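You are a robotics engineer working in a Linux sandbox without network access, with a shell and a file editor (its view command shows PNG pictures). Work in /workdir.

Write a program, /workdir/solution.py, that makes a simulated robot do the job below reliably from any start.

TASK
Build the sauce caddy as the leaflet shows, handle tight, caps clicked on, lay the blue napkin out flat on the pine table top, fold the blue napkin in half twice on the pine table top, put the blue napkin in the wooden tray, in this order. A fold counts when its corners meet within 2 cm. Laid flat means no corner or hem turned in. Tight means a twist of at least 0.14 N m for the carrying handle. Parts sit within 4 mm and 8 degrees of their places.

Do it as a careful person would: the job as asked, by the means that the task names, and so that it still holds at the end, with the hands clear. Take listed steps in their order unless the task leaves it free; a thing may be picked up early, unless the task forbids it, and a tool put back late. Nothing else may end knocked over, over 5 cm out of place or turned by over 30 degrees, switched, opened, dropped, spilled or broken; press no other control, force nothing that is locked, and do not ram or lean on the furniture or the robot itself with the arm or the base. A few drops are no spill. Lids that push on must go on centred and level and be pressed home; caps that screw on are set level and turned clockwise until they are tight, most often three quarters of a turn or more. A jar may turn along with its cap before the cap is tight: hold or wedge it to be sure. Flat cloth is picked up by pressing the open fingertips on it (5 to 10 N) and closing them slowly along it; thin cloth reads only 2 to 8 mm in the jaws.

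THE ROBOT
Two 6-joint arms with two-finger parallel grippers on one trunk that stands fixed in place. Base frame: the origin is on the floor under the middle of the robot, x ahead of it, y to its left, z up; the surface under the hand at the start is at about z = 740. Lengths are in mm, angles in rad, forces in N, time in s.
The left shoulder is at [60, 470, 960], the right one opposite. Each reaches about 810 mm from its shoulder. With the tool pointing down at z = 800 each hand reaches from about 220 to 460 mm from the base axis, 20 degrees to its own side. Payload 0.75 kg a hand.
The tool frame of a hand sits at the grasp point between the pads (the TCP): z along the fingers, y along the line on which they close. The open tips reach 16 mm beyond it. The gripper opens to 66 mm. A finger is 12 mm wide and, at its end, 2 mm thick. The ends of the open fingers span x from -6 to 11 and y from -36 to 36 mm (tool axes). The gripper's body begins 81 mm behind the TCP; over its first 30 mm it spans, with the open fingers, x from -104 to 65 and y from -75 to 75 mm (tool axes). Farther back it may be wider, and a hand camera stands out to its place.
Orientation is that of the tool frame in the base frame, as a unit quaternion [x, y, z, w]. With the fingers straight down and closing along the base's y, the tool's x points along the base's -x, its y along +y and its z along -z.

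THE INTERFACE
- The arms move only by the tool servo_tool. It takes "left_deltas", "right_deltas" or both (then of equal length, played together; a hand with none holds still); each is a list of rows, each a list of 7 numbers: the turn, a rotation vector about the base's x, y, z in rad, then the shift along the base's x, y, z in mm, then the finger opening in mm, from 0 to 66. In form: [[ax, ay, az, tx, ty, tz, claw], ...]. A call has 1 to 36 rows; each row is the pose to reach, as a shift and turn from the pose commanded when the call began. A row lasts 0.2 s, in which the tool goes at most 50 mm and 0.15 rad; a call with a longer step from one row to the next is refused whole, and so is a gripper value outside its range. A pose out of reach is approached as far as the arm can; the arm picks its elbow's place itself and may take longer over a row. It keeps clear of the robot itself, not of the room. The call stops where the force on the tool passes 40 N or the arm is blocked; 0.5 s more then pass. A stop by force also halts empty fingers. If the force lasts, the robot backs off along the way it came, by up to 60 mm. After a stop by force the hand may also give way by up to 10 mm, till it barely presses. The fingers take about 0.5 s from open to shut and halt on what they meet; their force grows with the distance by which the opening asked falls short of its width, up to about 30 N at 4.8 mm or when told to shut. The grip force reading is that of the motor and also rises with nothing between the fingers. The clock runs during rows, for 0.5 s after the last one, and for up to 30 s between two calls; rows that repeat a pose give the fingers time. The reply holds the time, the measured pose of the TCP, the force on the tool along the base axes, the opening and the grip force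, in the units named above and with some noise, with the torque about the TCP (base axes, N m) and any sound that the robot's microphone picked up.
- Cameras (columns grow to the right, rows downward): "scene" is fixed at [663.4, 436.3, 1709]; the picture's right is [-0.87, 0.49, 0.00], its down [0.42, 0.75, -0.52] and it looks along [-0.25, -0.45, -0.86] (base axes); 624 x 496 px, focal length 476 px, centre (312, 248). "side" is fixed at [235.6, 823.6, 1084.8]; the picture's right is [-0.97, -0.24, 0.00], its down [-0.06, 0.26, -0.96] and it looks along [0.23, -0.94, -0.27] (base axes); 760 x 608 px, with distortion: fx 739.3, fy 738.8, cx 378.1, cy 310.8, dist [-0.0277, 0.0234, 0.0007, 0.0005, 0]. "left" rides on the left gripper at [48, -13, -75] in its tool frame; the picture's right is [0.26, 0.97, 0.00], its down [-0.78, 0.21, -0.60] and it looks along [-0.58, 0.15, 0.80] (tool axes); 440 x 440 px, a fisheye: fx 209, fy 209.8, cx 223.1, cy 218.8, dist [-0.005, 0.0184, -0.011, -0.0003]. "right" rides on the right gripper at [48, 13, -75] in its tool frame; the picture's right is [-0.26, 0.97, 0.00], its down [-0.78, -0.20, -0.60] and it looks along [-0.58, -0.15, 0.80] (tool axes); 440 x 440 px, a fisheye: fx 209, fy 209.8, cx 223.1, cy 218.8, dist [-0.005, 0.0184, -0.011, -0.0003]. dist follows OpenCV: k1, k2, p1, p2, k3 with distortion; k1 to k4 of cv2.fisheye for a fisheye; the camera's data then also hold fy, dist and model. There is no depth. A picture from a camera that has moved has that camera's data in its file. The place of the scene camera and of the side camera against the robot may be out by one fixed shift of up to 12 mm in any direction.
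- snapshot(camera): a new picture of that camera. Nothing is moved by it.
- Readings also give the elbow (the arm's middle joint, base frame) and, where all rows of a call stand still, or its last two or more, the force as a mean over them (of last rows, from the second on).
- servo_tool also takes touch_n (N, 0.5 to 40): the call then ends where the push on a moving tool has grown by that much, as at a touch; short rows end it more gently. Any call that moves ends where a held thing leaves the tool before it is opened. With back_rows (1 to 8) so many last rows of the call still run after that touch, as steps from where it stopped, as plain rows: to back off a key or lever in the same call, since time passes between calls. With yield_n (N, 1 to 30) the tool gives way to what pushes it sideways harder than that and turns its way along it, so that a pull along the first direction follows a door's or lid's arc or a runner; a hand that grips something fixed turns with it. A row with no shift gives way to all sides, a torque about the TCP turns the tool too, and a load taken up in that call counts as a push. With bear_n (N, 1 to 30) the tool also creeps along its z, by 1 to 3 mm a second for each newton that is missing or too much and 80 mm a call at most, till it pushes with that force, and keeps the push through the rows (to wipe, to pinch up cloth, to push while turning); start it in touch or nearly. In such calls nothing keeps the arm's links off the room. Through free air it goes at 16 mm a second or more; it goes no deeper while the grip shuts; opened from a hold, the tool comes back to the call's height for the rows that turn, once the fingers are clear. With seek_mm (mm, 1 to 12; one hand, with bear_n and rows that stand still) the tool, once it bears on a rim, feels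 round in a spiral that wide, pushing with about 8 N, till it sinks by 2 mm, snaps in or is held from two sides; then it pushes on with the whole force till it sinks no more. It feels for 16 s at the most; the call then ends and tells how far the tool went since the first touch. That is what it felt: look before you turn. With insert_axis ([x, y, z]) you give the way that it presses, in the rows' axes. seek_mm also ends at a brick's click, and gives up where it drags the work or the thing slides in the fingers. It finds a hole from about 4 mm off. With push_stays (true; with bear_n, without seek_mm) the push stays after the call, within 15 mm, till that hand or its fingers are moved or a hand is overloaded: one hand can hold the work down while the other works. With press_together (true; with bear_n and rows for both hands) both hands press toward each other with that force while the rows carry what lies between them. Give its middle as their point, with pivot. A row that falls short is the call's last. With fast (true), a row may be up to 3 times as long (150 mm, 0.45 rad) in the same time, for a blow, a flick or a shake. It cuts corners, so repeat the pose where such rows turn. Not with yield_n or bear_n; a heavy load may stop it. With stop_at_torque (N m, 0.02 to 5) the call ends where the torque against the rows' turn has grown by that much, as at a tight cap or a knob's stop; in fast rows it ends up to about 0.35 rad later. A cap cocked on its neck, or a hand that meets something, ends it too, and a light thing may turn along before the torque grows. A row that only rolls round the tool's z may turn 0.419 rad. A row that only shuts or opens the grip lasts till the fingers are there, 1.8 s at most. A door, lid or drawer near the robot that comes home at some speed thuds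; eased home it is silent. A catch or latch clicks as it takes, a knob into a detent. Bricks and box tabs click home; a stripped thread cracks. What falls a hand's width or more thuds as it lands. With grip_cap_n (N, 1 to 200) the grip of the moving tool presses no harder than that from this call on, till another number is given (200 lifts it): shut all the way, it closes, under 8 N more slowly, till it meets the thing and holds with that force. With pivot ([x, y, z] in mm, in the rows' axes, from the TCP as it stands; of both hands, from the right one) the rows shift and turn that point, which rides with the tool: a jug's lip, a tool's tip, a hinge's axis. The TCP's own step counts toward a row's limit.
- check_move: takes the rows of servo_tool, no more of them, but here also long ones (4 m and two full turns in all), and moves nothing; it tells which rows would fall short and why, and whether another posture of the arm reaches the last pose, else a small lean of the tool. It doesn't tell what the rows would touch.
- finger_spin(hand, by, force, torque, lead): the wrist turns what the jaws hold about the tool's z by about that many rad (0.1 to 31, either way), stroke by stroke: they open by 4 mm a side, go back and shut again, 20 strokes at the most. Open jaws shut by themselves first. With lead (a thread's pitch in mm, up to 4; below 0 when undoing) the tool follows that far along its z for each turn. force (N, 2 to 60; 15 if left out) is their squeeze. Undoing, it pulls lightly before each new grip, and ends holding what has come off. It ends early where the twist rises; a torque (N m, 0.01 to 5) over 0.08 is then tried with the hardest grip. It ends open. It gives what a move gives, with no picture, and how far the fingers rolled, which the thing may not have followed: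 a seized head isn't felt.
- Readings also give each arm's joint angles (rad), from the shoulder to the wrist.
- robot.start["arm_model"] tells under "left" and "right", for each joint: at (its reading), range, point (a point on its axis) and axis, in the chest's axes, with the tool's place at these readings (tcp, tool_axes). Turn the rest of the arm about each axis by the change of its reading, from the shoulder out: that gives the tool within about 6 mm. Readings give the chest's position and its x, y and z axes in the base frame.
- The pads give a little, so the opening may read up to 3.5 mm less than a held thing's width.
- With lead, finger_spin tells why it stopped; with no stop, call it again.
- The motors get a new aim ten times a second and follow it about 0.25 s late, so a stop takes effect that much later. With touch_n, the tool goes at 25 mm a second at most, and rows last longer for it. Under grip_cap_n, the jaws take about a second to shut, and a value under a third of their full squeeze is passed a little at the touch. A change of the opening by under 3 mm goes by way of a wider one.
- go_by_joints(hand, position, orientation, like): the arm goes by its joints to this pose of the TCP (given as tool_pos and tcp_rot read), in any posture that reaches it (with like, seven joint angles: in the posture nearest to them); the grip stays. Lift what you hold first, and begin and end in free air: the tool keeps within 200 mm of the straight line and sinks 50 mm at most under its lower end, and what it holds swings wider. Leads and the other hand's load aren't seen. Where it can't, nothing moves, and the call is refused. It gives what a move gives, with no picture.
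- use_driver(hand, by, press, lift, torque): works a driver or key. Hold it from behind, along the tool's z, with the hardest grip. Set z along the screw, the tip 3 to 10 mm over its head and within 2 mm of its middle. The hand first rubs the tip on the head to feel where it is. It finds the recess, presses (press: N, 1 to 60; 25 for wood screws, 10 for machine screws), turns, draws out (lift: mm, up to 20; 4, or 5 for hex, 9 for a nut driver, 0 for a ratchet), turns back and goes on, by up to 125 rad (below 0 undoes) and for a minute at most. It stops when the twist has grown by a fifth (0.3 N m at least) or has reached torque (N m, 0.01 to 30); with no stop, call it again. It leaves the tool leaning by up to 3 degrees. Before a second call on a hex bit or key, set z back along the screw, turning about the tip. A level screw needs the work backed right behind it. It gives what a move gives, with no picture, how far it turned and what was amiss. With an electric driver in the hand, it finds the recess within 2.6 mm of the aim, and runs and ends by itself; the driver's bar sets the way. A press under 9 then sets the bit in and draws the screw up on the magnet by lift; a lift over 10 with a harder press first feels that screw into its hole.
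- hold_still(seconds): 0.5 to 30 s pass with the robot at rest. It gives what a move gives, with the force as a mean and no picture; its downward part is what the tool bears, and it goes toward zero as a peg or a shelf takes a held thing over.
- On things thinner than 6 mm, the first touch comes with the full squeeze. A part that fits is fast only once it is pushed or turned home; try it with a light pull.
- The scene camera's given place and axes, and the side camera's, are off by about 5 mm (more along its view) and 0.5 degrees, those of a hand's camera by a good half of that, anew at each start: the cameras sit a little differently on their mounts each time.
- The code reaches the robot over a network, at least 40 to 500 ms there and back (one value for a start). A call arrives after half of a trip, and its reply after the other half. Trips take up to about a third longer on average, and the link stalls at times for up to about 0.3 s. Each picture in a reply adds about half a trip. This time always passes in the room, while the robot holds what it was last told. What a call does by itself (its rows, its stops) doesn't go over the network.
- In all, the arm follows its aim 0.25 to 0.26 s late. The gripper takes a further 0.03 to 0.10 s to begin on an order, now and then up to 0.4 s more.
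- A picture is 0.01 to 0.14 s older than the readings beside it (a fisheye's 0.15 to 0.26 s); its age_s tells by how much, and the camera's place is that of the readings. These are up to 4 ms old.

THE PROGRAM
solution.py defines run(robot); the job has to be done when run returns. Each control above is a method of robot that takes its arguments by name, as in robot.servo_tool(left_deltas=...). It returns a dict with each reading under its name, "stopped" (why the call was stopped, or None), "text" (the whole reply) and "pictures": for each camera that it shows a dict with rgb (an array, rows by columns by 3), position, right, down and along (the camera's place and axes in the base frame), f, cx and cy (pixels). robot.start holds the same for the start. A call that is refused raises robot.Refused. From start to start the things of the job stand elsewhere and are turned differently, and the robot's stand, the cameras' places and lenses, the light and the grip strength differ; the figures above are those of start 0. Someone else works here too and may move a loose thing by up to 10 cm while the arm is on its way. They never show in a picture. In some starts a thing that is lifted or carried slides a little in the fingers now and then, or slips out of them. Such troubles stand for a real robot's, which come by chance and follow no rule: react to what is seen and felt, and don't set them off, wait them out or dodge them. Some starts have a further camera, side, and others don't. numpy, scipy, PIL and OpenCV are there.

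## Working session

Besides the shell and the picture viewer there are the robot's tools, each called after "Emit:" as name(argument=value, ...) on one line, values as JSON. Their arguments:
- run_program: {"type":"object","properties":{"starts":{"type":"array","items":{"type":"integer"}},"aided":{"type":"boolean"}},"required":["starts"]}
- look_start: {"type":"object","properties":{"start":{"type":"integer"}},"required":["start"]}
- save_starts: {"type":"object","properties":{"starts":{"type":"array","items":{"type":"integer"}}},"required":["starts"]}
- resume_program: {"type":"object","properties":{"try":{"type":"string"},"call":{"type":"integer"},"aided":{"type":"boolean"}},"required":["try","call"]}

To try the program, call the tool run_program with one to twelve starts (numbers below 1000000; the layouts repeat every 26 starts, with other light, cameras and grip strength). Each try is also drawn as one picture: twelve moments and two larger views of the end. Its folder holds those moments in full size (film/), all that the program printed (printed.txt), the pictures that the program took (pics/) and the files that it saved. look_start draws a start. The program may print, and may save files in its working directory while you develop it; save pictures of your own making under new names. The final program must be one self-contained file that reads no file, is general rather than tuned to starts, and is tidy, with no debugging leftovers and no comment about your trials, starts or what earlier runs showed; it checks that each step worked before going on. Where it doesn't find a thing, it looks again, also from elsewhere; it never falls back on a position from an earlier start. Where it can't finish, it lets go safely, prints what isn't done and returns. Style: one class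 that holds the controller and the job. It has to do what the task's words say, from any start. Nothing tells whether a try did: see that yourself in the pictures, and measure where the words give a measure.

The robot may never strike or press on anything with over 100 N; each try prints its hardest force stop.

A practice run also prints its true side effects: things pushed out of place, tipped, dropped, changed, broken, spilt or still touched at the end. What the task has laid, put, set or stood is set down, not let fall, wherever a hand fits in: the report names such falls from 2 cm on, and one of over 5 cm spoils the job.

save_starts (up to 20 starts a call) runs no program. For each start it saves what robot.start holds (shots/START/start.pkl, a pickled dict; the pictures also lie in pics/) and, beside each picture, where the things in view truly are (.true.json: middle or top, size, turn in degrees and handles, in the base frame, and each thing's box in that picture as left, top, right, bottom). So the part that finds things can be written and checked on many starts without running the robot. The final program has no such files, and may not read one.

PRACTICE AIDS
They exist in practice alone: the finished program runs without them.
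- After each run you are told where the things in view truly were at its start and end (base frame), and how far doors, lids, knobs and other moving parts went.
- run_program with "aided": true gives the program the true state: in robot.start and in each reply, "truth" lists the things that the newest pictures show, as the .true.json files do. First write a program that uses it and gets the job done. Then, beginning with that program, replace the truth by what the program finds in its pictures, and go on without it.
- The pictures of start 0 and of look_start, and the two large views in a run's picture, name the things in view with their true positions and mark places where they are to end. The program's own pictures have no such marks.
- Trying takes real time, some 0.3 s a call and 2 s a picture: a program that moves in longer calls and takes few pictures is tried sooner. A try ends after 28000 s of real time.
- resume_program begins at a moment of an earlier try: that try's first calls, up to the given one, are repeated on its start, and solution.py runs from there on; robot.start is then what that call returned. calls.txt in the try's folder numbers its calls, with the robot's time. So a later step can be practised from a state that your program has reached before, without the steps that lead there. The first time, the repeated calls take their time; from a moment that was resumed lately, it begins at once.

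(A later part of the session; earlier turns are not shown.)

```bash
cd /workdir; cat src/85_napkin.py
```

```text
    # ------------------------------------------------------------ handling cloth

    def fingertips(self, hand):
        pos, rot = self.tool(hand)
        return pos + rot @ FINGERTIP

    def upright(self, hand):
        """The tool's rotation, were it to point straight down."""
        return pointing(bearing(self.tool(hand)[1][:, 1]) - np.pi / 2)

    def leaning(self, hand, point, rot):
        """The tool's pose with its fingertips at a point, leaning out as far as reach demands."""
        axis, spare = unit(np.cross(point - SHOULDER[hand], UP)), .3 * ramp(point[2] - TABLE, 130, 250)
        for lean in np.arange(0, 1.65, .04):
            leant = turn(axis * lean) @ rot
            pose = point - leant @ FINGERTIP, leant
            q = self.joints_for(hand, pose)
            if q[1] < JOINT_HIGH[1] - .01 and q[2] > JOINT_LOW[2] + .15 + spare * ramp(q[4], .3, .8):
                break
        return pose

    def lead(self, ways, speed=.6, rest=1, **options):
        """Leads fingertips along ways of (point, rotation); tells whether all got there with cloth."""
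        tracks = {}
        for hand, way in ways.items():
            start = (self.fingertips(hand), self.tool(hand)[1])
            tracks[hand] = self.line(hand, [self.leaning(hand, *pose) for a, b in zip([start, *way], way)
                                            for pose in between(a, b, 3)])
        if self.apart(tracks) > 0:
            self.follow(tracks, speed, rest, **options)
        return self.holds(ways) and all(norm(self.fingertips(hand) - way[-1][0]) < 35
                                        for hand, way in ways.items())

    def lift(self, hands, height, speed=.6):
        return self.lead({hand: [(self.fingertips(hand) + UP * height, self.tool(hand)[1])]
                          for hand in hands}, speed)

    def holds(self, hands):
        return all(self.gap(hand) > .7 and self.arms[hand].gap == 0 for hand in hands)

    def look_past_arms(self, name):
        """A view in which the arms and the caddy are masked."""
        view = self.isolate(self.look(name), self.things['table'])
        for hand in set(HANDS) - {name}:
            centres, radii = self.arm_spheres(hand, [self.joints(hand)])
            sizes = (radii + 12) * view.focal[0] / norm(centres[0] - view.pos)
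            for pixel, size in zip(np.clip(project(view, centres[0]), -2000, 2000), sizes):
                for mask in (view.free, view.real):
                    cv2.circle(mask, pixel.astype(int).tolist(), int(size) + 1, 0, -1)
        return view

    def view_napkin(self):
        """The napkin's outline, as the fixed camera and both hands see it from above."""
        for _ in range(4):
            poses, near = {}, self.napkin
            for hand in HANDS:
                place = np.array([np.clip(near[0], 340, 400), near[1] + 230 * SIDE[hand], TABLE + 240])
                poses[hand] = self.leaning(hand, place, pointing(-1.4 * SIDE[hand], .55))
                self.arms[hand].gap = OPEN
            self.swing_to(poses, rest=2)
            views = [self.look_past_arms(name) for name in ('scene', *HANDS)]
            outline = cloth_outline(views, at_height(near, TABLE + 2), 300, 450, 2)
            self.recheck(views, self.things['tray'])
            self.draw('view', views, outline)
            if outline is None:
                views = self.overview() + self.sweep()
                outline = cloth_outline(views, self.things['table'].pos + UP * 2, 350, 700, 5)
            if outline is not None:
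                self.napkin = outline.mean(0)
                if norm(self.napkin - near) < 130 and len(views) == 3:
                    return outline
        raise RuntimeError('the napkin is not to be found')

    def pinch_options(self, hand, spot, turning):
        """Costs and poses for setting the fingertips on a spot and turning afterward, the best first."""
        if distance_to(self.things['tray'], spot.pos) < spot.width / 2 + 12:
            return []
        poses, penalties = [], []
        for step, tilt in product(range(24), (0, .15, .3, .5, .7, .9, -.15, -.3, -.5, -.7, -.9)):
            heading = bearing(spot.across) + np.pi / 2 + step * np.pi / 12
            pos, rot = pinch_pose(spot.pos, pointing(heading, tilt))
            poses.append((pos, rot))
            q = self.joints_for(hand, (pos, rot))
            penalties.append(spot.strict * abs(wrap(step * np.pi / 12, np.pi)) + 1.5 * abs(tilt)
                             + 5 * ramp(abs(q[5]), 1.6, 2.6) + 3 * ramp(q[1], 1.16, 1.2)
                             + 9 * ramp(abs(wrap(heading + turning + .8 * SIDE[hand])), 2, 2.5)
                             + 5 * ramp(pos[0] - rot[0, 2] * HAND_LENGTH, 260, 220))
        cost = self.awkwardness(hand, poses, OPEN, HOVER) + penalties
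        return [(cost[i], poses[i]) for i in np.argsort(cost)[:25] if np.isfinite(cost[i])]

    def pinch_poses(self, spots):
        """The cost of getting at these spots, one for each hand named, and the poses for it."""
        best, turning = (np.inf, None), 0.
        if len(spots) == 2 and spots['left'].width > 1:
            turning = np.pi / 2 - bearing(spots['left'].pos - spots['right'].pos)
        for choice in product(*[self.pinch_options(hand, spot, turning) for hand, spot in spots.items()]):
            cost, poses = sum(c[0] for c in choice), dict(zip(spots, (c[1] for c in choice)))
            if cost < best[0]:
                room = self.apart({hand: [self.joints_for(hand, pose)] for hand, pose in poses.items()})
                cost += 3 * np.exp(-room / 25) if room > 20 else np.inf
            if cost < best[0]:
                best = (cost, poses)
        return best

    def share_out(self, *spots):
        """The cost of getting at one spot or two, and which hand is to take which."""
        choices = [dict(zip(hands, spots)) for hands in permutations(HANDS)]
        costs = [self.pinch_poses(choice)[0] for choice in choices]
        return min(costs), choices[np.argmin(costs)]

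    def hover(self, spots):
        """Brings the hands to just above their spots; tells whether they can get there."""
        _, poses = self.pinch_poses(spots)
        if poses is None:
            return False
        for hand in set(HANDS) - set(spots):
            self.park(hand)
        for hand, spot in spots.items():
            self.arms[hand].gap = spot.width
            spot.rot = turn(np.cross(spot.across, UP) * spot.dip) @ poses[hand][1]
        self.swing_to({hand: self.overhead(hand, pose, TABLE + 130) for hand, pose in poses.items()})
        self.follow({hand: self.line(hand, [raised(pose, 45)]) for hand, pose in poses.items()}, .6, rest=2)
        return all(norm(self.tool(hand)[0] - raised(pose, 45)[0]) < 25 for hand, pose in poses.items())

    def aim(self, spots):
        """Corrects the spots by what each hand sees from just above; tells whether the cloth is there."""
        for hand, spot in spots.items():
            middle = at_height(spot.tip + spot.inward * 15, TABLE + 3)
            outline = cloth_outline([self.look_past_arms(hand)], middle, 36, 36, 1)
            if outline is None:
                return False
            depths = outline @ spot.inward
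            cap = outline[depths < depths.min() + 14].mean(0)
            shift = at_height(cap - spot.inward * (cap @ spot.inward - depths.min() + 1) - spot.tip, 0)
            self.say('AIM', hand, shift.round(1), round(shift @ spot.inward, 1), 'dip', round(spot.rot[2, 1] * np.sign(spot.rot[:, 1] @ spot.across), 2), spot.width, spot.depth)
            if norm(shift) > 30:
                return False
            spot.pos, spot.tip = spot.pos + shift, spot.tip + shift
        return True

    def touch_down(self, spots, force):
        for hand, spot in spots.items():
            self.settle(hand, raised(pinch_pose(spot.pos, spot.rot), 8), 2.)
        self.stay(spots, 6, **bearing_down(force))

    def pinch(self, spots):
        """Presses the fingertips on the cloth, level, shuts them along it and lifts a little."""
        self.touch_down(spots, 8)
        for _ in range(2):
            closing = {hand: self.tool(hand)[1][:, 1] for hand in spots}
            self.send({hand: [(np.zeros(3), turn(np.cross(UP, y) * (y[2] - spots[hand].rot[2, 1])))] * 3
                       for hand, y in closing.items()}, **bearing_down(8))
        self.say('LANDED', {hand: [*(self.fingertips(hand) - spot.pos).round(1).tolist(), round(float(dip_of(spot, self.tool(hand)[1])), 3)] for hand, spot in spots.items()})
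        self.slide_fingers(spots, 0., {hand: np.r_[np.cross(spot.across, UP) * .006, spot.anchor / 2]
                                       for hand, spot in spots.items()}, **bearing_down(8))
        self.say('SHUT', {hand: [*(self.fingertips(hand) - spot.pos).round(1).tolist(), round(float(dip_of(spot, self.tool(hand)[1])), 3)] for hand, spot in spots.items()})
        return self.lift(spots, 15, .3)

    def take(self, spots):
        """Pinches the cloth up; a hand that misses it tries again, wider and at another slant."""
        if not self.hover(spots):
            return False
        for slant in (.02, -.05, .03, 0):
            if not self.aim(spots):
                return False
            self.pinch(spots)
            spots = {hand: spot for hand, spot in spots.items() if not self.holds([hand])}
            if not spots:
                return True
            for hand, spot in spots.items():
                self.arms[hand].gap = spot.width = min(spot.width + 7, OPEN)
                spot.pos = spot.pos + spot.anchor * 4
                spot.rot = turn(np.cross(spot.across, UP) * slant) @ spot.rot
            self.lead({hand: [(at_height(spot.pos, TABLE + 45), spot.rot)] for hand, spot in spots.items()}, rest=3)
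        return False

    def release(self, hands, drifts=None):
        self.slide_fingers(hands, 30., drifts)
        self.lift(hands, 100, .4)

    def give_up_hold(self):
        """Lowers whatever cloth a hand still holds onto the table, and lets go of it."""
        holding = [hand for hand in HANDS if self.holds([hand])]
        if len(holding) == 1 and self.fingertips(*holding)[2] > TABLE + 110:
            self.trail(*holding)
        if holding:
            self.lead({hand: [(at_height(self.fingertips(hand), TABLE + 15), self.tool(hand)[1])]
                       for hand in holding})
            self.slide_fingers(holding, 40.)
        for hand in HANDS:
            if self.fingertips(hand)[2] < TABLE + 80:
                self.lift([hand], 100)

    # ------------------------------------------------------------ laying the napkin flat

    def choose_bench(self):
        """The middle of a free patch of table, within reach of both hands, to spread the napkin on."""
        table, tray, leaflet = (self.things[name] for name in ('table', 'tray', 'leaflet'))
        places = grid((420, 0, TABLE), 30, 300, 5)
        patches = places[:, None] + grid(np.zeros(3), NAPKIN / 2, NAPKIN / 2, 30)
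        room = np.minimum(room_among([table, leaflet], patches) - 20, room_among([leaflet, tray], patches) - 35)
        wish = (400, min(0, table.pos[1] + 130), TABLE)
        return places[(norm(places - wish) - 10 * np.minimum(room.min(1), 0)).argmin()]

    def trail(self, hand):
        """Lets the cloth hang from one hand, and draws it out along the table."""
        def way(*stations):
            return {hand: [(np.array([390, first + (last - first) * share, TABLE + z]), pointing(-1.3 * SIDE[hand]))
                           for share, z in stations]}

        first = np.clip(self.bench[1] + (-170 if hand == 'left' else 230), -200, 200)
        last = np.clip(first + 410 * SIDE[hand], self.bench[1] - 140, self.things['caddy'].pos[1] - 210)
        return (self.lift([hand], 150, 1.) and self.lead(way((0, 400)), 1., rest=4)
                and self.lead(way((.4, 290), (.88, 65))) and self.lead(way((.95, 30), (1, 10))))

    def hang_out(self, place):
        """Raises the cloth with both hands and brings them side by side, leaning apart as need be."""
        chord = self.fingertips('left') - self.fingertips('right')
        start = (self.fingertips('right') + chord / 2, rot_z(bearing(chord) - np.pi / 2))
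        end, ways = (place + UP * 335, np.eye(3)), {}
        for lean in (.2, .4, .6, .8):
            holds = {hand: (np.array([0, SIDE[hand] * norm(chord) / 2, 0]),
                            rot_x(-lean * SIDE[hand]) @ start[1].T @ self.upright(hand)) for hand in HANDS}
            if self.apart({hand: [self.joints_for(hand, self.leaning(hand, *compose(raised(end, -300), hold)))]
                           for hand, hold in holds.items()}) > 25:
                break
        for hand, hold in holds.items():
            now = compose(invert(start), (self.fingertips(hand), self.tool(hand)[1]))
            ways[hand] = list(map(compose, between(start, end, 4), between(now, hold, 4)))
        return self.lead(ways) and {hand: hold[1] for hand, hold in holds.items()}

    def span(self):
        return norm(self.fingertips('left') - self.fingertips('right'))

    def tauten(self, force=3):
        """Draws the hands apart until the cloth between them is taut."""
        for hand in HANDS * 2:
            before = self.span()
            self.stay([hand], 14, bear_n=force, insert_axis=[0, SIDE[hand], 0])
            if self.span() < before + 12 or not self.holds(HANDS):
                break
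        self.hang('taut')

    def spread(self, sense):
        """Lets the cloth hang taut between both hands; lays it out toward the robot, or away at -1."""
        def ways(*stations):
            return {hand: [(np.array([x, self.bench[1] + SIDE[hand] * self.span() / 2, TABLE + z]), rot)
                           for x, z in stations] for hand, rot in rots.items()}

        rots = self.lift(HANDS, 120) and self.hang_out(self.bench)
        if not rots:
            return False
        self.tauten()
        depth = np.interp(self.span(), (180, 255, 380), (310, 280, 210))
        first, last = np.clip(self.bench[0] + sense * 230, 190, 640), self.bench[0] - sense * 134 + 6
        return (self.lead(ways((first, depth + 30)), rest=4)
                and self.lead(ways(*[(first + (last - first) * share, z)
                                     for share, z in ((.03, depth + 12), (.26, depth - 35), (.92, 20), (1, 6))])))

    def take_by_hem(self, outline, crease, least):
        """Spreads the cloth by the ends of what looks most like a hem; tells whether that was done."""
        for pair in likely_hems(outline, crease)[:4]:
            cost, spots = self.share_out(*[corner_spot(*ends) for ends in permutations(pair.ends)])
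            self.say('PAIR', round(pair.score, 2), [c.pos[:2].round().tolist() for c in pair.ends], cost)
            if pair.score > least and cost < 16:
                chord = spots['left'].pos - spots['right'].pos
                beyond = (outline.mean(0) - spots['right'].pos) @ np.cross(chord, UP) > 0
                self.sense = -self.sense if beyond else -1
                return self.take(spots) and self.spread(self.sense)
        return None

    def take_by_tip(self, outline):
        """Trails the cloth by a corner that sticks far out."""
        for corner in sorted(corners_of(outline), key=lambda c: 30 * c.angle - norm(c.pos - outline.mean(0))):
            cost, spots = self.share_out(corner_spot(corner))
            if cost < 8:
                return self.take(spots) and self.trail(*spots)
        raise RuntimeError('no hand can get at the napkin')

    def smooth_corners(self, corners, hem):
        """Pins the cloth with one finger, and strokes the corner flat with the other, at both ends of a hem."""
        spots = {hand: stroke_spot(corner_of(corners, hem, LEFT * SIDE[hand])) for hand in HANDS}
        if self.hover(spots):
            self.touch_down(spots, 6)
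            closing = {hand: self.tool(hand)[1][:, 1] for hand in HANDS}
            self.slide_fingers(HANDS, 46., {hand: np.r_[0, 0, 0, P['drift'] * y * np.sign(y @ spots[hand].across)]
                                            for hand, y in closing.items()}, **bearing_down(6))
            self.lift(HANDS, 80)
            self.hang('smoothed')

    def lay_flat(self):
        """Takes the napkin up and lays it out anew until it lies flat; gives its corners."""
        crease, before = None, 0.
        for attempt in range(18):
            outline = self.view_napkin()
            self.bench = self.choose_bench()
            self.say('FLAW', flaw(outline, FLAT, FLAT), sides_of(quadrangle(outline)).round())
            if flaw(outline, FLAT, FLAT) < 24 and norm((self.napkin - self.bench) * (1.7, 1, 0)) < 60:
                for hem in (FAR, -FAR):
                    self.smooth_corners(quadrangle(outline), hem)
                outline = self.view_napkin()
                self.say('FLAW', flaw(outline, FLAT, FLAT), sides_of(quadrangle(outline)).round())
                return quadrangle(outline)
            share = area(outline) / NAPKIN ** 2
            stuck = crease is not None and share < min(.5, 1.05 * before)
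            done = None if stuck else self.take_by_hem(outline, crease, .3 if attempt else 1.5)
            crease = self.fingertips('left')[0] if done else None
            if done is None:
                done = self.take_by_tip(outline)
            if done:
                self.napkin = self.bench
                self.release([hand for hand in HANDS if self.holds([hand])])
            self.give_up_hold()
            before = share
        raise RuntimeError('the napkin would not lie flat')

    # ------------------------------------------------------------ folding and putting away

    def gather(self, spots):
        """Sets both fingers of each hand on the cloth, bearing alike, and shuts them on all its layers."""
        self.touch_down(spots, 20)
        for _ in range(4):
            axes = {hand: np.cross(UP, self.tool(hand)[1][:, 1]) for hand in spots}
            moments = {hand: axis * (axis @ self.reading[hand + '_moment']) for hand, axis in axes.items()}
            self.say('MOM', [norm(m).round(2) for m in moments.values()])
            if max(map(norm, moments.values())) < .2:
                break
            self.send({hand: [(np.zeros(3), turn(moment / WRIST_STIFFNESS))] * 3 for hand, moment in moments.items()},
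                      **bearing_down(20))
        self.say('LANDED', {hand: [*(self.fingertips(hand) - spot.pos).round(1).tolist(), round(float(dip_of(spot, self.tool(hand)[1])), 3)] for hand, spot in spots.items()})
        self.hang('landed')
        self.call('servo_tool', **{hand + '_deltas': [[0] * 6 + [gap] for gap in (*np.linspace(spot.width - 6, 10, 11), 0)]
                                   for hand, spot in spots.items()})
        self.hang('shut')
        for hand in spots:
            self.arms[hand].gap = 0.
        return self.lift(spots, 25, .3)

    def fold_across(self, corners):
        """Takes the near corners up, lays half of the cloth out, and the other half back over it."""
        def ways(*stations):
            ends = [inside(target, P['aim'], 0) for target in targets]
            frame = (np.mean(ends, 0), rot_z(bearing(ends[0] - ends[1]) - np.pi / 2))
            half = min(span, norm(ends[0] - ends[1]) - P['narrow']) / 2
            return {hand: [compose(frame, (np.array([x, SIDE[hand] * half, z]), rots[hand]))
                           for x, z in stations] for hand in HANDS}

        if not self.take({hand: fold_spot(corner_of(corners, -FAR, LEFT * SIDE[hand])) for hand in HANDS}):
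            return False
        rots = self.lift(HANDS, 120) and self.hang_out(self.bench - FAR * 150)
        if not rots:
            return False
        self.tauten()
        span = self.span()
        for _ in range(3):
            targets = [cloth_corner(self.bench + (-105, SIDE[hand] * FLAT / 2, 2), -FAR, -SIDE[hand]) for hand in HANDS]
            if not (self.lead(ways((-90, 310)), rest=3)
                    and self.lead(ways((15, 255), (145, 150), (190, 135), (155, 128)), .5, rest=2)):
                return False
            self.hang('half')
            share = self.measure_corners(targets)
            self.say('FREE', round(share, 2), norm(targets[0].pos - targets[1].pos).round())
            if share > P['share'] and abs(norm(targets[0].pos - targets[1].pos) - FLAT) < 14:
                break
        if not self.lead(ways((80, 108), (40, 72)), .35, rest=2):
            return False
        self.measure_corners(targets)
        self.hang('back')
        if not (self.lead(ways((14, 34), (3, 16)), .3, rest=2) and self.lead(ways((0, 7)), .3)):
            return False
        self.hang('down')
        self.release(HANDS, dict.fromkeys(HANDS, np.r_[0, 0, 0, FAR * P['anchor']]))
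        self.hang('off')
        self.napkin = self.bench
        self.smooth_corners(quadrangle(self.view_napkin()), -FAR)
        return True

    def measure_corners(self, corners):
        """Fits corners of the cloth to what the cameras see; gives the least share of edge found in place."""
        views = [self.look_past_arms(name) for name in ('scene', *HANDS)]
        return min([self.measure(views, corner, [0, 0, .06, 25, 25, 0], reaches=(40, 25, 14, 8, 5))
                    for corner in corners])

    def fold_along(self, corners):
        """Gathers the cloth up along its middle, so that it hangs in two halves, and lays it down so."""
        def ways(*stations):
            return {hand: [(self.bench + (x, SIDE[hand] * self.span() / 2, z), rot_y(lean) @ rot)
                           for x, z, lean in stations] for hand, rot in rots.items()}

        if np.ptp(corners[:, 1]) > np.ptp(corners[:, 0]):
            self.swivel(corners)
            corners = quadrangle(self.view_napkin())
        spots = {hand: waist_spot(corners, SIDE[hand]) for hand in HANDS}
        if not (self.hover(spots) and self.gather(spots)):
            return False
        rots = {hand: rot_z(-bearing(spot.across)) @ spot.rot for hand, spot in spots.items()}
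        if not (self.lift(HANDS, 120, .5) and self.lead(ways((-60, 165, 0), (-140, 160, .1)), .5, rest=2)):
            return False
        self.hang('hung')
        if P['taut']:
            self.tauten()
        if not self.lead(ways((-135, 140, .3), (-55, 88, .6), (20, 28, .65), (40, 13, .6)), .4):
            return False
        self.hang('down')
        self.release(HANDS, dict.fromkeys(HANDS, np.r_[0, 0, 0, -FAR / 2]))
        self.hang('off')
        self.napkin = self.bench
        return True

    def swivel(self, corners):
        """Slides the napkin round by a quarter turn under the fingertips."""
        spots = {hand: press_spot(inside(corner_of(corners, -FAR * SIDE[hand], LEFT * SIDE[hand]), 25, 25))
                 for hand in HANDS}
        if not self.hover(spots):
            return
        self.touch_down(spots, 3)
        start = (corners.mean(0), corner_of(corners, FAR, LEFT).rot)
        way = between(start, (at_height(self.bench, start[0][2]), rot_z(np.pi / 2)), 4)
        self.lead({hand: [compose(pose, compose(invert(start), (self.fingertips(hand), self.upright(hand))))
                          for pose in way] for hand in HANDS}, .4, **bearing_down(3))
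        self.hang('swivelled')
        self.lift(HANDS, 80)
        self.napkin = self.bench

    def carry_to_tray(self, corners):
        """Takes the folded napkin by its back, lifts it over the tray's rim and lays it out within."""
        hand, back = 'right', corner_of(corners, FAR, LEFT)
        self.find_tray()
        spots = {hand: nip_spot(inside(back, 0, P['along']), -back.rot[:, 0], -back.rot[:, 0], 15, 50.)}
        if not (self.hover(spots) and self.pinch(spots)):
            return False
        self.hang('held')
        if not self.lead({hand: [(self.fingertips(hand) + (-70, 0, 175), self.upright(hand))]}, .5):
            return False
        self.hang('hung')
        over, down = self.way_into_tray(hand, back.rot)
        if not self.lead({hand: over}, .5, rest=3):
            return False
        self.hang('over')
        if not self.lead({hand: down}, .35):
            return False
        self.hang('down')
        self.slide_fingers([hand], 22., {hand: np.r_[0, 0, 0, at_height(down[0][0] - down[-1][0], 0) / 400]})
        self.lift([hand], 100, .4)
        self.hang('laid')
        self.napkin = self.things['tray'].pos
        return True

    def way_into_tray(self, hand, facing):
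        """The least awkward way to over the tray and down into it, for cloth that hangs facing this way."""
        tray, start, hold = self.things['tray'], self.fingertips(hand), facing.T @ self.upright(hand)
        options = []
        for quarters, lean in product(range(-2, 3), (.55, .3, 0)):
            yaw = wrap(bearing(tray.rot[:, 0] @ facing), np.pi / 2) + quarters * np.pi / 2
            entry = rot_z(yaw) @ facing
            down = [(tray.pos + entry @ (x, 0, z), entry @ rot_y(lean * share) @ hold) for x, z, share in
                    ((-82, 195, 0), (-76, 150, .4), (-15, 97, 1), (45, 32, 1), (60, 18, 1))]
            over = [(start + (down[0][0] - start) * t, rot_z(yaw * t) @ facing @ hold) for t in (.25, .5, .75, 1)]
            poses = [self.leaning(hand, *pose) for pose in over + down]
            jump = abs(np.diff([self.joints_for(hand, pose) for pose in poses], axis=0)).max()
            cost = self.awkwardness(hand, poses, 22.).clip(0, 20).mean() + 9 * ramp(jump, 1.2, 2)
            slant = max(abs(rot[:, 2] @ entry[:, 1]) for _, rot in poses[4:])
            options.append((cost + .3 * abs(yaw) - lean + 2 * slant, (over, down)))
        self.say('WAYS', np.round([o[0] for o in options], 1).tolist())
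        return min(options, key=lambda option: option[0])[1]

    def find_tray(self):
        """Measures the tray anew; gives the views of it."""
        tray = self.things['tray']
        for _ in range(3):
            if tray.pos is None:
                self.locate(tray)
            close = self.look_at(tray.pos, grid(tray.pos + UP * 270, 120, 120, 60))
            views = [self.look_past_arms('scene')] + close
            if self.recheck(views, tray):
                return views
            tray.pos = None
        raise RuntimeError('the tray is not to be found')

    def view_in_tray(self):
        """The napkin's outline if it lies wholly in the tray, else None."""
        view, tray = self.find_tray()[-1], self.things['tray']
        outline = cloth_outline([view], tray.pos + UP * 10, 250, 250, 2)
        self.draw('tray', [view], outline)
        if outline is None or abs((outline - tray.pos) @ tray.rot).max() > BOX['tray'][0] - 4:
            return None
        return outline

    def put_napkin_away(self):
        """Goes from step to step as each is seen to have worked, and back if the napkin is upset."""
        steps = [(self.fold_across, FLAT), (self.fold_along, HALVED), (self.carry_to_tray, HALVED)]
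        self.heap = np.zeros((0, 3))
        for _ in range(5):
            self.steps_done = 1
            corners, size = self.lay_flat(), (FLAT, FLAT)
            self.steps_done = 2
            for _ in range(8):
                step, length = steps[self.steps_done - 2]
                self.say('STEP', step.__name__)
                step(corners)
                self.give_up_hold()
                stowed = self.view_in_tray() if step == self.carry_to_tray else None
                outline = self.view_napkin() if stowed is None else stowed
                corners = quadrangle(outline)
                self.say('FLAW', flaw(outline, HALVED, length), sides_of(corners).round())
                if flaw(outline, HALVED, length) < 40 and (step != self.carry_to_tray or stowed is not None):
                    self.steps_done, size = self.steps_done + 1, (HALVED, length)
                elif flaw(outline, *size) > 13:
                    break
                if self.steps_done == len(STEPS):
                    return
        raise RuntimeError('the napkin would not stay neatly folded')

    # ------------------------------------------------------------ the job

    def free_hands(self):
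        """Sets down whatever the hands hold, and takes them out of the way."""
        for hand, arm in self.arms.items():
            if arm.load is not None and arm.load.kind == 'caddy':
                self.lower(hand, at_height(arm.load.pos, TABLE))
                self.let_go(hand)
            elif arm.load is not None:
                spots = self.free_spots(arm.load)
                self.set_down(hand, spots[(norm(spots - arm.load.pos) + norm(spots - SHOULDER[hand]).clip(450)).argmin()])
        self.give_up_hold()
        for hand in HANDS:
            self.park(hand)

    def attempt(self, step, *arguments):
        """Tells whether a step could be done; if not, says why and frees the hands."""
        try:
            step(*arguments)
            return True
        except (RuntimeError, self.robot.Refused) as trouble:
            print(f'Trouble: {trouble}.')
        if step != self.free_hands:
            self.attempt(self.free_hands)
        return False

    def run(self):
        if self.attempt(self.survey) and self.attempt(self.build_caddy):
            self.say('BUILT')
            self.steps_done = 1
            for step in (self.free_hands, self.put_napkin_away, self.free_hands):
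                self.attempt(step)
        print('Not done: ' + '; '.join(STEPS[self.steps_done:]) if STEPS[self.steps_done:] else 'All done.')
```

```bash
cd /workdir; cat src/25_cloth.py; cat src/50_motion.py
```

```text
# ---------------------------------------------------------------- the napkin's shape

def cloth_at(views, points):
    """Which points look like cloth in all the views that can tell."""
    cloth = bare = 0
    for view in views:
        pixels = project(view, points)
        weight = sample(view.real, pixels) * view.focal[0] / norm(points - view.pos)
        cloth += weight * sample(view.maps['cloth'], pixels)
        bare += weight * sample(view.maps['bare'], pixels)
    return cloth > len(views) * bare + .1


def cloth_outline(views, centre, half_x, half_y, step):
    """The largest patch of cloth on a level, as points 1 mm apart that run anticlockwise."""
    points = grid(centre, half_x, half_y, step).reshape(-1, int(2 * half_x / step) + 1, 3)
    mask = cv2.morphologyEx(cloth_at(views, points).astype(np.uint8), cv2.MORPH_OPEN, np.ones((3, 3)))
    contours, _ = cv2.findContours(mask, cv2.RETR_EXTERNAL, cv2.CHAIN_APPROX_NONE)
    contour = max(contours, key=cv2.contourArea, default=None)
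    if contour is None or cv2.contourArea(contour) * step ** 2 < 600:
        return None
    edge = gaussian_filter1d(points[contour[::-1, 0, 1], contour[::-1, 0, 0]], 1, axis=0, mode='wrap')
    run = np.cumsum(norm(edge - np.roll(edge, 1, 0)))
    return np.transpose([np.interp(np.arange(run[-1]), run, axis, period=run[-1]) for axis in edge.T])


def area(outline):
    return np.cross(outline, np.roll(outline, -1, 0))[:, 2].sum() / 2


def edge_line(run):
    """A point on the straight line through a run of points, and its direction along the run."""
    dx, dy, x, y = cv2.fitLine(run[:, :2].astype(np.float32), cv2.DIST_HUBER, 0, .01, .01).ravel()
    direction = np.array([dx, dy, 0.])
    return np.array([x, y, run[0, 2]]), direction * np.sign((run[-1] - run[0]) @ direction)


def crossing(line, other):
    return line[0] + line[1] * (np.cross(other[0] - line[0], other[1])[2]
                                / (np.cross(line[1], other[1])[2] + 1e-9))


def corners_of(outline):
    """The outline's salient corners, anticlockwise."""
    ahead, behind = np.roll(outline, -24, 0) - outline, np.roll(outline, 24, 0) - outline
    angles = (bearing(behind.T) - bearing(ahead.T)) % (2 * np.pi)
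    corners = []
    for index in np.flatnonzero((angles < 2.6) & (angles == minimum_filter1d(angles, 41, mode='wrap'))):
        first, second = [edge_line(outline[(index + sign * np.arange(8, 45)) % len(outline)])
                         for sign in (1, -1)]
        pos = crossing(first, second)
        blunt = norm(outline[index] - pos)
        angle = (bearing(second[1]) - bearing(first[1])) % (2 * np.pi)
        corners.append(Record(index=index, pos=pos if blunt < 7 else outline[index], angle=angle,
                              inward=rot_z(angle / 2) @ first[1], blunt=blunt))
    return corners


def quadrangle(outline):
    """Where the four straight sides that fit an outline meet, anticlockwise."""
    box = cv2.boxPoints(cv2.minAreaRect(outline[:, :2].astype(np.float32)))
    ends = sorted(norm(outline[:, :2] - corner).argmin() for corner in box)
    sides = [edge_line(outline[np.linspace(a, b, 60)[6:-6].astype(int) % len(outline)])
             for a, b in zip(ends, [*ends[1:], ends[0] + len(outline)])]
    return np.array([crossing(sides[k - 1], sides[k]) for k in range(4)])


def cloth_corner(pos, facing, side):
    """A corner whose frame's x points out over its hem, and whose flank is on the left (1) or right (-1)."""
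    return Record(name='corner', kind='corner', colour='cloth', side=side, pos=pos, rot=rot_z(bearing(facing)))


def corner_of(corners, hem, flank):
    """The corner between the sides that face these two ways."""
    facings = unit(np.cross(np.roll(corners, -1, 0) - corners, UP))
    k = (facings @ hem).argmax()
    side = int(np.cross(hem, flank)[2])
    return cloth_corner(corners[(k + (side > 0)) % 4], facings[k], side)


def inside(corner, from_hem, from_flank):
    return at_height(corner.pos - corner.rot @ (from_hem, corner.side * from_flank, 0), TABLE)


def sides_of(corners):
    return norm(np.roll(corners, -1, 0) - corners)


def flaw(outline, width, length):
    """By how much an outline misses a rectangle of this size: in a side, a diagonal or a corner."""
    corners = quadrangle(outline)
    diagonals = norm(corners[:2] - corners[2:])
    return max(*abs(np.sort(sides_of(corners)) - (width, width, length, length)),
               abs(diagonals[0] - diagonals[1]) / 2, *norm(outline[:, None] - corners).min(0))


def likely_hems(outline, crease):
    """Pairs of corners with a long, straight edge between them, the most like a hem first.

    Edges along the crease, the line by which the cloth was last held, count for less.
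    """
    pairs = []
    for a, b in permutations(corners_of(outline), 2):
        length = norm(b.pos - a.pos)
        run = np.roll(outline, -a.index, 0)[:(b.index - a.index) % len(outline)]
        bulge = (run - a.pos) @ np.cross(unit(b.pos - a.pos), UP)
        score = min(length, 290) / 100 - max(length - 315, 0) / 15 - bulge.max() / 30 + bulge.min() / 80
        for corner in (a, b):
            score -= max(corner.angle - 1.6, .3 * (1.4 - corner.angle), 0) + min(corner.blunt, 10) / 30
        if crease is not None and max(abs(a.pos[0] - crease), abs(b.pos[0] - crease)) < 60:
            score -= 2
        if length > 165 and score > 0:
            pairs.append(Record(score=score, ends=(a, b)))
    return sorted(pairs, key=lambda pair: -pair.score)


def nip_spot(tip, inward, across, depth, width):
    """Where and how to pin the cloth with one finger and sweep its tip up against it with the other."""
    return Record(tip=tip, inward=inward, depth=depth, pos=tip + inward * depth, across=across, width=width,
                  strict=4, anchor=across, dip=.03)


def dip_of(spot, rot):
    """By what angle the tool's outer finger is lower than its inner one."""
    return rot[2, 1] * np.sign(rot[:, 1] @ spot.across)


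def corner_spot(corner, other=None):
    """The nip for a corner, at best nearly square to the hem that leads to another."""
    across = corner.inward
    if other is not None:
        normal = unit(np.cross(UP, other.pos - corner.pos))
        across = unit(across + normal * (normal @ across) * 1.4)
    return nip_spot(corner.pos, corner.inward, across, P['depth'], 30.)


def press_spot(pos):
    """Where to set the shut fingers on the cloth."""
    return Record(pos=pos, across=FAR, width=1., strict=0, anchor=np.zeros(3), dip=0.)


def stroke_spot(corner):
    spot = press_spot(inside(corner, P['inset'], P['inset']))
    spot.across, spot.strict, spot.dip = unit(inside(corner, 1, 1) - inside(corner, 0, 0)), 4, P['sdip']
    return spot


def fold_spot(corner):
    """The nip for a corner, square to its hem."""
    outer, inner, flank = P['nip']
    spot = nip_spot(corner.pos, unit(inside(corner, 1, 1) - inside(corner, 0, 0)), -corner.rot[:, 0], 0., inner - outer)
    spot.pos, spot.strict = inside(corner, (inner + outer) / 2, flank), 9
    return spot


def gather_spot(pos, across):
    return Record(pos=at_height(pos, TABLE), across=across, width=64., strict=19, anchor=np.zeros(3), dip=0.)


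def waist_spot(corners, side):
    """Where to set the open fingers astride the cloth's middle, on its left (1) or right (-1) side."""
    near, far = [corner_of(corners, hem, LEFT * side).pos for hem in (-FAR, FAR)]
    along = unit(far - near)
    return gather_spot((near + far) / 2 - along * 3 + np.cross(along, UP) * side * P['in'], along)


def bearing_down(force):
    return dict(bear_n=force, insert_axis=[0, 0, -1])


P = dict(depth=12., inset=24, sdip=-.02, drift=.65, aim=13, narrow=12, share=0., anchor=.4, nip=(-5., 22., 11), taut=1,
         along=80, **{'in': 18})
class Job:
    """Controls the robot and does the job. A step that can't be done raises RuntimeError."""

    def __init__(self, robot):
        self.robot = robot
        self.reading = dict(robot.start)
        self.snaps = self.steps_done = 0
        self.things = {}
        self.heap = np.zeros((0, 3))
        self.bench = self.napkin = None
        self.sense = -1
        self.cameras = {}
        self.arms = {}
        for name, picture in robot.start['pictures'].items():
            camera = self.cameras[name] = Record(pine=None, mount=self.camera_pose(picture))
            if name in HANDS:
                camera.mount = compose(invert(self.read_pose(name)), camera.mount)
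                camera.error = unknown([.006] * 3 + [3, 3, 6])
                self.arms[name] = Record(
                    error=unknown([.025, .02, .02, .06, .04, .05, 5, 5, 5]), gap=OPEN, load=None,
                    play=np.radians([.08, .5, .4, .15, .25, .1]), slack=np.zeros(6))
            else:
                camera.error = unknown([.009] * 3 + [8, 8, 12])

    # ------------------------------------------------------------ moving

    def call(self, control, **arguments):
        reply = getattr(self.robot, control)(**arguments)
        self.reading.update(reply)
        self.snaps += any(line.startswith('heard') and 'snap' in line for line in reply['text'].split('\n'))
        self.follow_up()
        return reply

    def read_pose(self, hand):
        return (np.array(self.reading[hand + '_tool_pos'], float),
                Rotation.from_quat(self.reading[hand + '_tcp_rot']).as_matrix())

    def gap(self, hand):
        return self.reading[hand + '_finger_gap']

    def joints(self, hand):
        return inverse(hand, *self.read_pose(hand), self.reading[hand + '_joint angles'][4])

    def joints_for(self, hand, pose, roll=0.):
        error = self.arms[hand].error.value
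        return inverse(hand, pose[0] - error[6:], pose[1], roll) - error[:6]

    def tool(self, hand, joints=None):
        """Where the tool truly is, now or at these joint readings."""
        error = self.arms[hand].error.value
        pos, rot = forward(hand, (self.joints(hand) if joints is None else joints) + error[:6])
        return pos + error[6:], rot

    def send(self, steps, **options):
        """Plays (shift, turn) steps, counted from the present command, in calls of legal size."""
        still = (np.zeros(3), np.eye(3))
        rows = {hand: [still] for hand in steps}
        for row in zip(*steps.values()):
            count = 1 + int(max(max(norm(pos - done[-1][0]) / 49.5,
                                    norm(turn_vector(rot @ done[-1][1].T)) / .148)
                                for (pos, rot), done in zip(row, rows.values())))
            for step, done in zip(row, rows.values()):
                done += between(done[-1], step, count)
        for first in range(0, max(map(len, rows.values())) - 1, 36):
            reply = self.call('servo_tool', **options, **{
                hand + '_deltas': [np.r_[turn_vector(rot @ done[first][1].T), pos - done[first][0],
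                                         self.arms[hand].gap].tolist()
                                   for pos, rot in done[first + 1:first + 37]]
                for hand, done in rows.items()})
            if reply['stopped'] or 'out of reach' in reply['text']:
                return {**reply, 'stopped': reply['stopped'] or 'out of reach'}
        return reply

    def stay(self, hands, rows, **options):
        return self.send({hand: [(np.zeros(3), np.eye(3))] * rows for hand in hands}, **options)

    def grip(self, hand, gap, **options):
        self.arms[hand].gap = gap
        return self.stay([hand], 4, **options)

    def slide_fingers(self, hands, gap, drifts=None, **options):
        """Opens or shuts the fingers slowly; for each mm that they shut, a hand turns and shifts by its drift."""
        for _ in range(4):
            count = int(max(abs(gap - self.gap(hand)) for hand in hands) / 4) + 2
            rows = {}
            for hand in hands:
                gaps = np.clip([*np.linspace(self.gap(hand), gap, count), gap, gap], 0, OPEN)
                moves = np.outer(gaps[0] - gaps[1:], drifts[hand] if drifts else np.zeros(6))
                rows[hand + '_deltas'] = np.c_[moves, gaps[:-1]].tolist()
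                self.arms[hand].gap = gap
            reply = self.call('servo_tool', **rows, **options)
            if not reply['stopped'] and all(abs(self.gap(hand) - gap) < 10 for hand in hands):
                break

    def follow(self, tracks, speed=1., rest=0, **options):
        """Moves along tracks of joint angles, leading each joint by the lag that weight and friction cause."""
        poses = [[forward(hand, q) for q in track] for hand, track in tracks.items()]
        lengths = np.max([[max(norm(b[0] - a[0]) / 36, norm(turn_vector(b[1] @ a[1].T)) / .11)
                           for a, b in zip(way, way[1:])] for way in poses], 0)
        marks = np.r_[0, np.cumsum(lengths + 1e-6)]
        time = np.linspace(0, 1, int(marks[-1] / speed) + 3)[1:]
        eased = marks[-1] * (time - .1 * np.sin(2 * np.pi * time) - .025 * np.sin(4 * np.pi * time))
        steps, before = {}, {}
        for hand, track in tracks.items():
            arm = self.arms[hand]
            before[hand], last, steps[hand] = arm.slack, track[0], []
            start = forward(hand, last - sag(last) + arm.slack * arm.play)
            for q in np.transpose([np.interp(eased, marks, joint) for joint in np.transpose(track)]):
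                arm.slack = np.clip(arm.slack + (q - last) / .0015, -1, 1)
                pos, rot = forward(hand, q - sag(q) + arm.slack * arm.play)
                steps[hand].append((pos - start[0], rot @ start[1].T))
                last = q
            steps[hand] += steps[hand][-1:] * rest
        reply = self.send(steps, **options)
        if not (reply['stopped'] or options) and marks[-1] < 5:
            for hand, track in tracks.items():
                arm = self.arms[hand]
                reversal = (arm.slack - before[hand]) * (abs(track[-1] - track[0]) > .02)
                short = np.clip(track[-1] - self.joints(hand), -.012, .012)
                arm.play = np.clip(arm.play + .07 * reversal * short, 0, .022)
        return reply

    def line(self, hand, poses, start=None):
        """The track that leads straight from pose to pose."""
        track = [self.joints(hand) if start is None else start]
        for a, b in zip([self.tool(hand, track[0]), *poses], poses):
            for pose in between(a, b, 12):
                track.append(self.joints_for(hand, pose, track[-1][3]))
        return track

    def swing(self, hand, pose):
        """The track on which all joints turn evenly to a pose."""
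        return list(np.linspace(self.joints(hand), self.joints_for(hand, pose), 25))

    def move(self, hand, *poses, **options):
        return self.follow({hand: self.line(hand, poses)}, **options)

    def settle(self, hand, pose, tolerance=1.5, tries=4):
        """Moves to a pose, and on until the soft arm has really got there."""
        for _ in range(tries):
            pos, rot = self.tool(hand)
            if (norm((pose[0] - pos) * (1, 1, .4)) < tolerance
                    and norm(turn_vector(pose[1] @ rot.T)) < .015 * tolerance):
                return True
            if self.move(hand, pose, speed=.5, rest=1)['stopped']:
                break
        return False

    def empty_hands(self):
        return [hand for hand in HANDS if self.arms[hand].gap > 0]

    def rest_pose(self, hand):
        return np.array([290., 600. * SIDE[hand], 1060.]), pointing(.3 * SIDE[hand])
```

```bash
cd /workdir/dev; cat fs.py x2.py wrap.py ff fv.py; ls ../runs/079_start8 | head -30; grep -n "STEP\|FLAW\|FREE\|WAYS" ../runs/079_start8/printed.txt | cut -c1-200
```

```text
"""fold stats"""
import sys,glob,re,numpy as np
n=lambda v:np.linalg.norm(v,axis=-1)
f=lambda a:str(np.round(a).astype(int).tolist()).replace(', ',',')
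for d in sorted(glob.glob(f'/workdir/runs/{int(sys.argv[1]):03d}_start*'),key=lambda d:int(d.split('start')[1])):
    ev=[]
    for l in open(d+'/log.txt'):
        if m:=re.search(r'^(\d+) .*(?:HANG|NAP) (\w+) (\[\[.*?\]\])',l):
            t=re.search(r'tips \[(.*?)\] \[(.*?)\]',l);ev.append((m[2],np.array(eval(m[3]),float),t and np.array([t[1].split(),t[2].split()],float),l))
        elif m:=re.search(r'STEP (.*)',l):ev.append(('STEP',m[1],None,l))
        elif m:=re.search(r'FLAW (\S+)',l):ev.append(('FLAW',round(float(m[1])),None,l))
    if not any(e[0]=='STEP' for e in ev):continue
    print('==',d.split('start')[1]);o='';step='';sm=0
    for i,(k,C,T,l) in enumerate(ev):
        if k=='FLAW':
            fl=C
            if step or sm:o+=f' fl{C}'
        if k=='smoothed' and not sm:sm=1;print(o) if o else 0;o=f'  smooth fl{fl} z{f(V[:,2]-741)} s{f(n(V-np.roll(V,1,0)))}';step=''
        if k=='view' and sm:o+=f' -> z{f(C[:,2]-741)} s{f(n(C-np.roll(C,1,0)))}'
        if k=='STEP':print(o);o='  '+C;step=C;sm=0
        if step.startswith('fold_across'):
            if k=='landed':
                ix=np.argsort(C[:,0]);near=sorted(ix[:2],key=lambda i:-C[i,1]);far=sorted(ix[2:],key=lambda i:-C[i,1]);o+=' mid '+f(T[:,0]-(C[near,0]+C[far,0])/2);L=C
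            if k=='shut':o+=' gath '+f((C-L)[near+far,0])
            if k=='taut':o+=' hang '+f((C[near]-C[far])[:,1:])
            if k=='view':o+=' end '+f(C[near]-C[far])
        if step.startswith(('fold_along','tray','draw')):
            ix=[near[0],far[0],far[1],near[1]]
            if k=='landed':o+=' pre '+f(n(C[near]-C[far]))+' len '+f(abs(C[ix,0]-T[1,0]));L=C
            if k=='shut':o+=' gath '+f((C-L)[ix,0])+' g'+l.split(' g ')[1].strip()
            if k=='taut':o+=' hang '+f(T[1,2]-C[ix,2])+'y'+f(C[ix,1]-T[1,1])
            if k in('off','tray'):o+=f' end x{f(C[ix,0]-C[:,0].mean())}y{f(C[ix,1]-C[:,1].mean())}z{f(C[ix,2]-741)} MAX {n(C[:,None]-C).max():.0f}'
        if k=='view':V=C
    print(o)
rng=np.random.default_rng(int(abs(job.reading['left_tool_pos'][0]*10+job.reading['right_tool_pos'][1]*1000)))
key=KEYS.get(int(round(job.reading['left_tool_pos'][0]*10)),'A')
def clear(job,t,to):
    for _ in range(3):
        c=job.grasp_costs('right',t,(t.pos,t.rot),22)
        if job.pick('right',t,TILTS[c.argmin()]):
            s=job.free_spots(t);job.set_down('right',s[norm(s-to).argmin()]);break
        if t.pos is None:job.locate(t)
def prep(job):
    job.survey();job.say('VAR',key)
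    c=job.things['caddy'];d=rot_z(.245)@LEFT;R=pointing(.245-np.pi/2);p=at_height(c.pos-d*92,TABLE+36)
    job.park('right');job.arms['left'].gap=OPEN;job.travel('left',(p+UP*70,R));job.move('left',(p,R),speed=.4,rest=1);job.move('left',(p+d*105,R),speed=.3,rest=1)
    job.move('left',(p+d*90,R),(p+d*90+UP*120,R));c.pos=np.array([366.,273,TABLE]);job.park('left')
    job.attempt(clear,job,job.things['handle'],(430,-620,TABLE))
    job.attempt(clear,job,min((t for t in job.things.values() if t.kind=='cap'),key=lambda t:abs(t.pos[1])),(560,-620,TABLE))
    job.heap=np.zeros((0,3));job.free_hands();job.say('BUILT')
    job.choose_bench=lambda:np.array([420.,-20,TABLE]);job.bench=job.choose_bench()
def cycle(job,tray):
    c=job.lay_flat()
    for step in (job.fold_across,job.fold_along):
        for _ in range(3):
            job.say('STEP',step.__name__);r=step(c);job.give_up_hold();c=quadrangle(job.view_napkin())
            if r:break
    if tray:
        job.say('STEP tray');job.draw_into_tray(c);job.give_up_hold();job.view_in_tray()
def limit(T):
    view=job.view_napkin
    def v():
        o=view()
        if job.reading['t']>T:raise KeyError('time')
        return o
    job.view_napkin=v
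import pickle, traceback, time as _time
cv2.setNumThreads(1)
class Recorder:
    def __init__(s,rb):
        s.rb=rb;s.start=rb.start;s.Refused=rb.Refused;s.f=open('rec.pkl','wb');s.n=0;s.put('start',{},rb.start)
    def put(s,name,k,r):
        r=dict(r);r['pictures']={c:{**p,'rgb':cv2.imencode('.png',p['rgb'])[1]} for c,p in r.get('pictures',{}).items()}
        pickle.dump((name,k,r),s.f);s.f.flush()
    def __getattr__(s,name):
        def f(**k):
            r=getattr(s.rb,name)(**k);s.n+=1;s.put(name,k,r);return r
        return f
exec(open('/workdir/dev/hooks.py').read())
def run(robot):
    m=__import__('re').match(r'#resume (\S+) (\d+)',BODY)
    job=DevJob.restore(Recorder(robot),m[1],int(m[2])) if m else DevJob(Recorder(robot));t0=_time.time()
    try: exec(open('/workdir/dev/cx.py').read()+BODY,{**globals(),'job':job})
    except Exception:
        job.say(traceback.format_exc());print(traceback.format_exc().splitlines()[-1])
    job.keep();job.say('END real',round(_time.time()-t0),'cpu',round(_time.process_time()))
#!/bin/bash
# ff run: log + side views + final top view
grep -h "FREE\|FLAW\|STEP\|SHUT\|LEVEL\|HANG\|NAP\|LANDED\|AIM\|STOP\|Error\|measure corner\|False" ../runs/0$1_start*/log.txt | sed "s/, /,/g; s/  */ /g" | cut -c1-200
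MM=${MM:-330} python3 fv.py $1 400 4 $(ls -d ../runs/0$1_start* | sed 's/.*start//')
python3 - <<F
import cv2,glob,numpy as np
a=cv2.imread('../v/a.png');T=[cv2.resize(cv2.imread(f)[45:-45,45:-45],(300,300)) for f in sorted(glob.glob('../runs/0$1_start*/top_*.png'))][-(a.shape[0]//300):]
T+=[0*a[:300,:300]]*(a.shape[0]//300-len(T));cv2.imwrite('../v/a.png',np.hstack([a,np.vstack(T)]))
F
"""fv.py run size cols start:from:to ... : zoomed side/scene pictures at HANG moments"""
from replay import *
import re
ims=[];sz=int(sys.argv[2]);cols=int(sys.argv[3])
for a in sys.argv[4:]:
    s,lo,hi=(a.split(':')+[0,9999])[:3] if ':' not in a else a.split(':')
    d=f'/workdir/runs/{int(sys.argv[1]):03d}_start{s}';L=records(d);first=pickle.load(open(d+'/states.pkl','rb'))[0]
    for l in open(d+'/log.txt'):
        if (m:=re.search(r'^(\d+) .*HANG (\w+) (\[\[.*?\]\])',l)) and int(lo)<=int(m[1])<=int(hi) and m[2] not in os.environ.get('SKIP','').split():
            p=list(dec(L[int(m[1])-first][2])['pictures'].values())[0];C=np.array(eval(m[3]),float)
            c=(C.min(0)+C.max(0))/2;c[2]=min(max(c[2],760),1000);c[0]=max(c[0],335) if c[1]>-230 else c[0];v=c-p['position'];z=v@p['along']
            u=np.array([p['cx'],p['cy']])+p['f']*np.array([v@p['right'],v@p['down']])/z;k=sz/(float(os.environ.get('MM',330))*p['f']/z)
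            im=cv2.warpAffine(p['rgb'][...,::-1],np.array([[k,0,sz/2-k*u[0]],[0,k,sz*.3-k*u[1]]]),(sz,int(sz*.6)),flags=cv2.INTER_CUBIC)
            cv2.putText(im,f'{s}:{m[1]} {m[2]}',(2,11),0,.4,(0,0,255));ims.append(im)
ims+=[0*ims[0]]*(-len(ims)%cols)
cv2.imwrite('/workdir/v/a.png',np.vstack([np.hstack(ims[i:i+cols]) for i in range(0,len(ims),cols)]))
calls.txt
film
film.png
log.txt
pics
printed.txt
rec.pkl
solution.py
states.pkl
top_0071.png
top_0091.png
top_0117.png
top_0143.png
top_0168.png
top_0205.png
top_0220.png
top_0233.png
top_0262.png
top_0290.png
```

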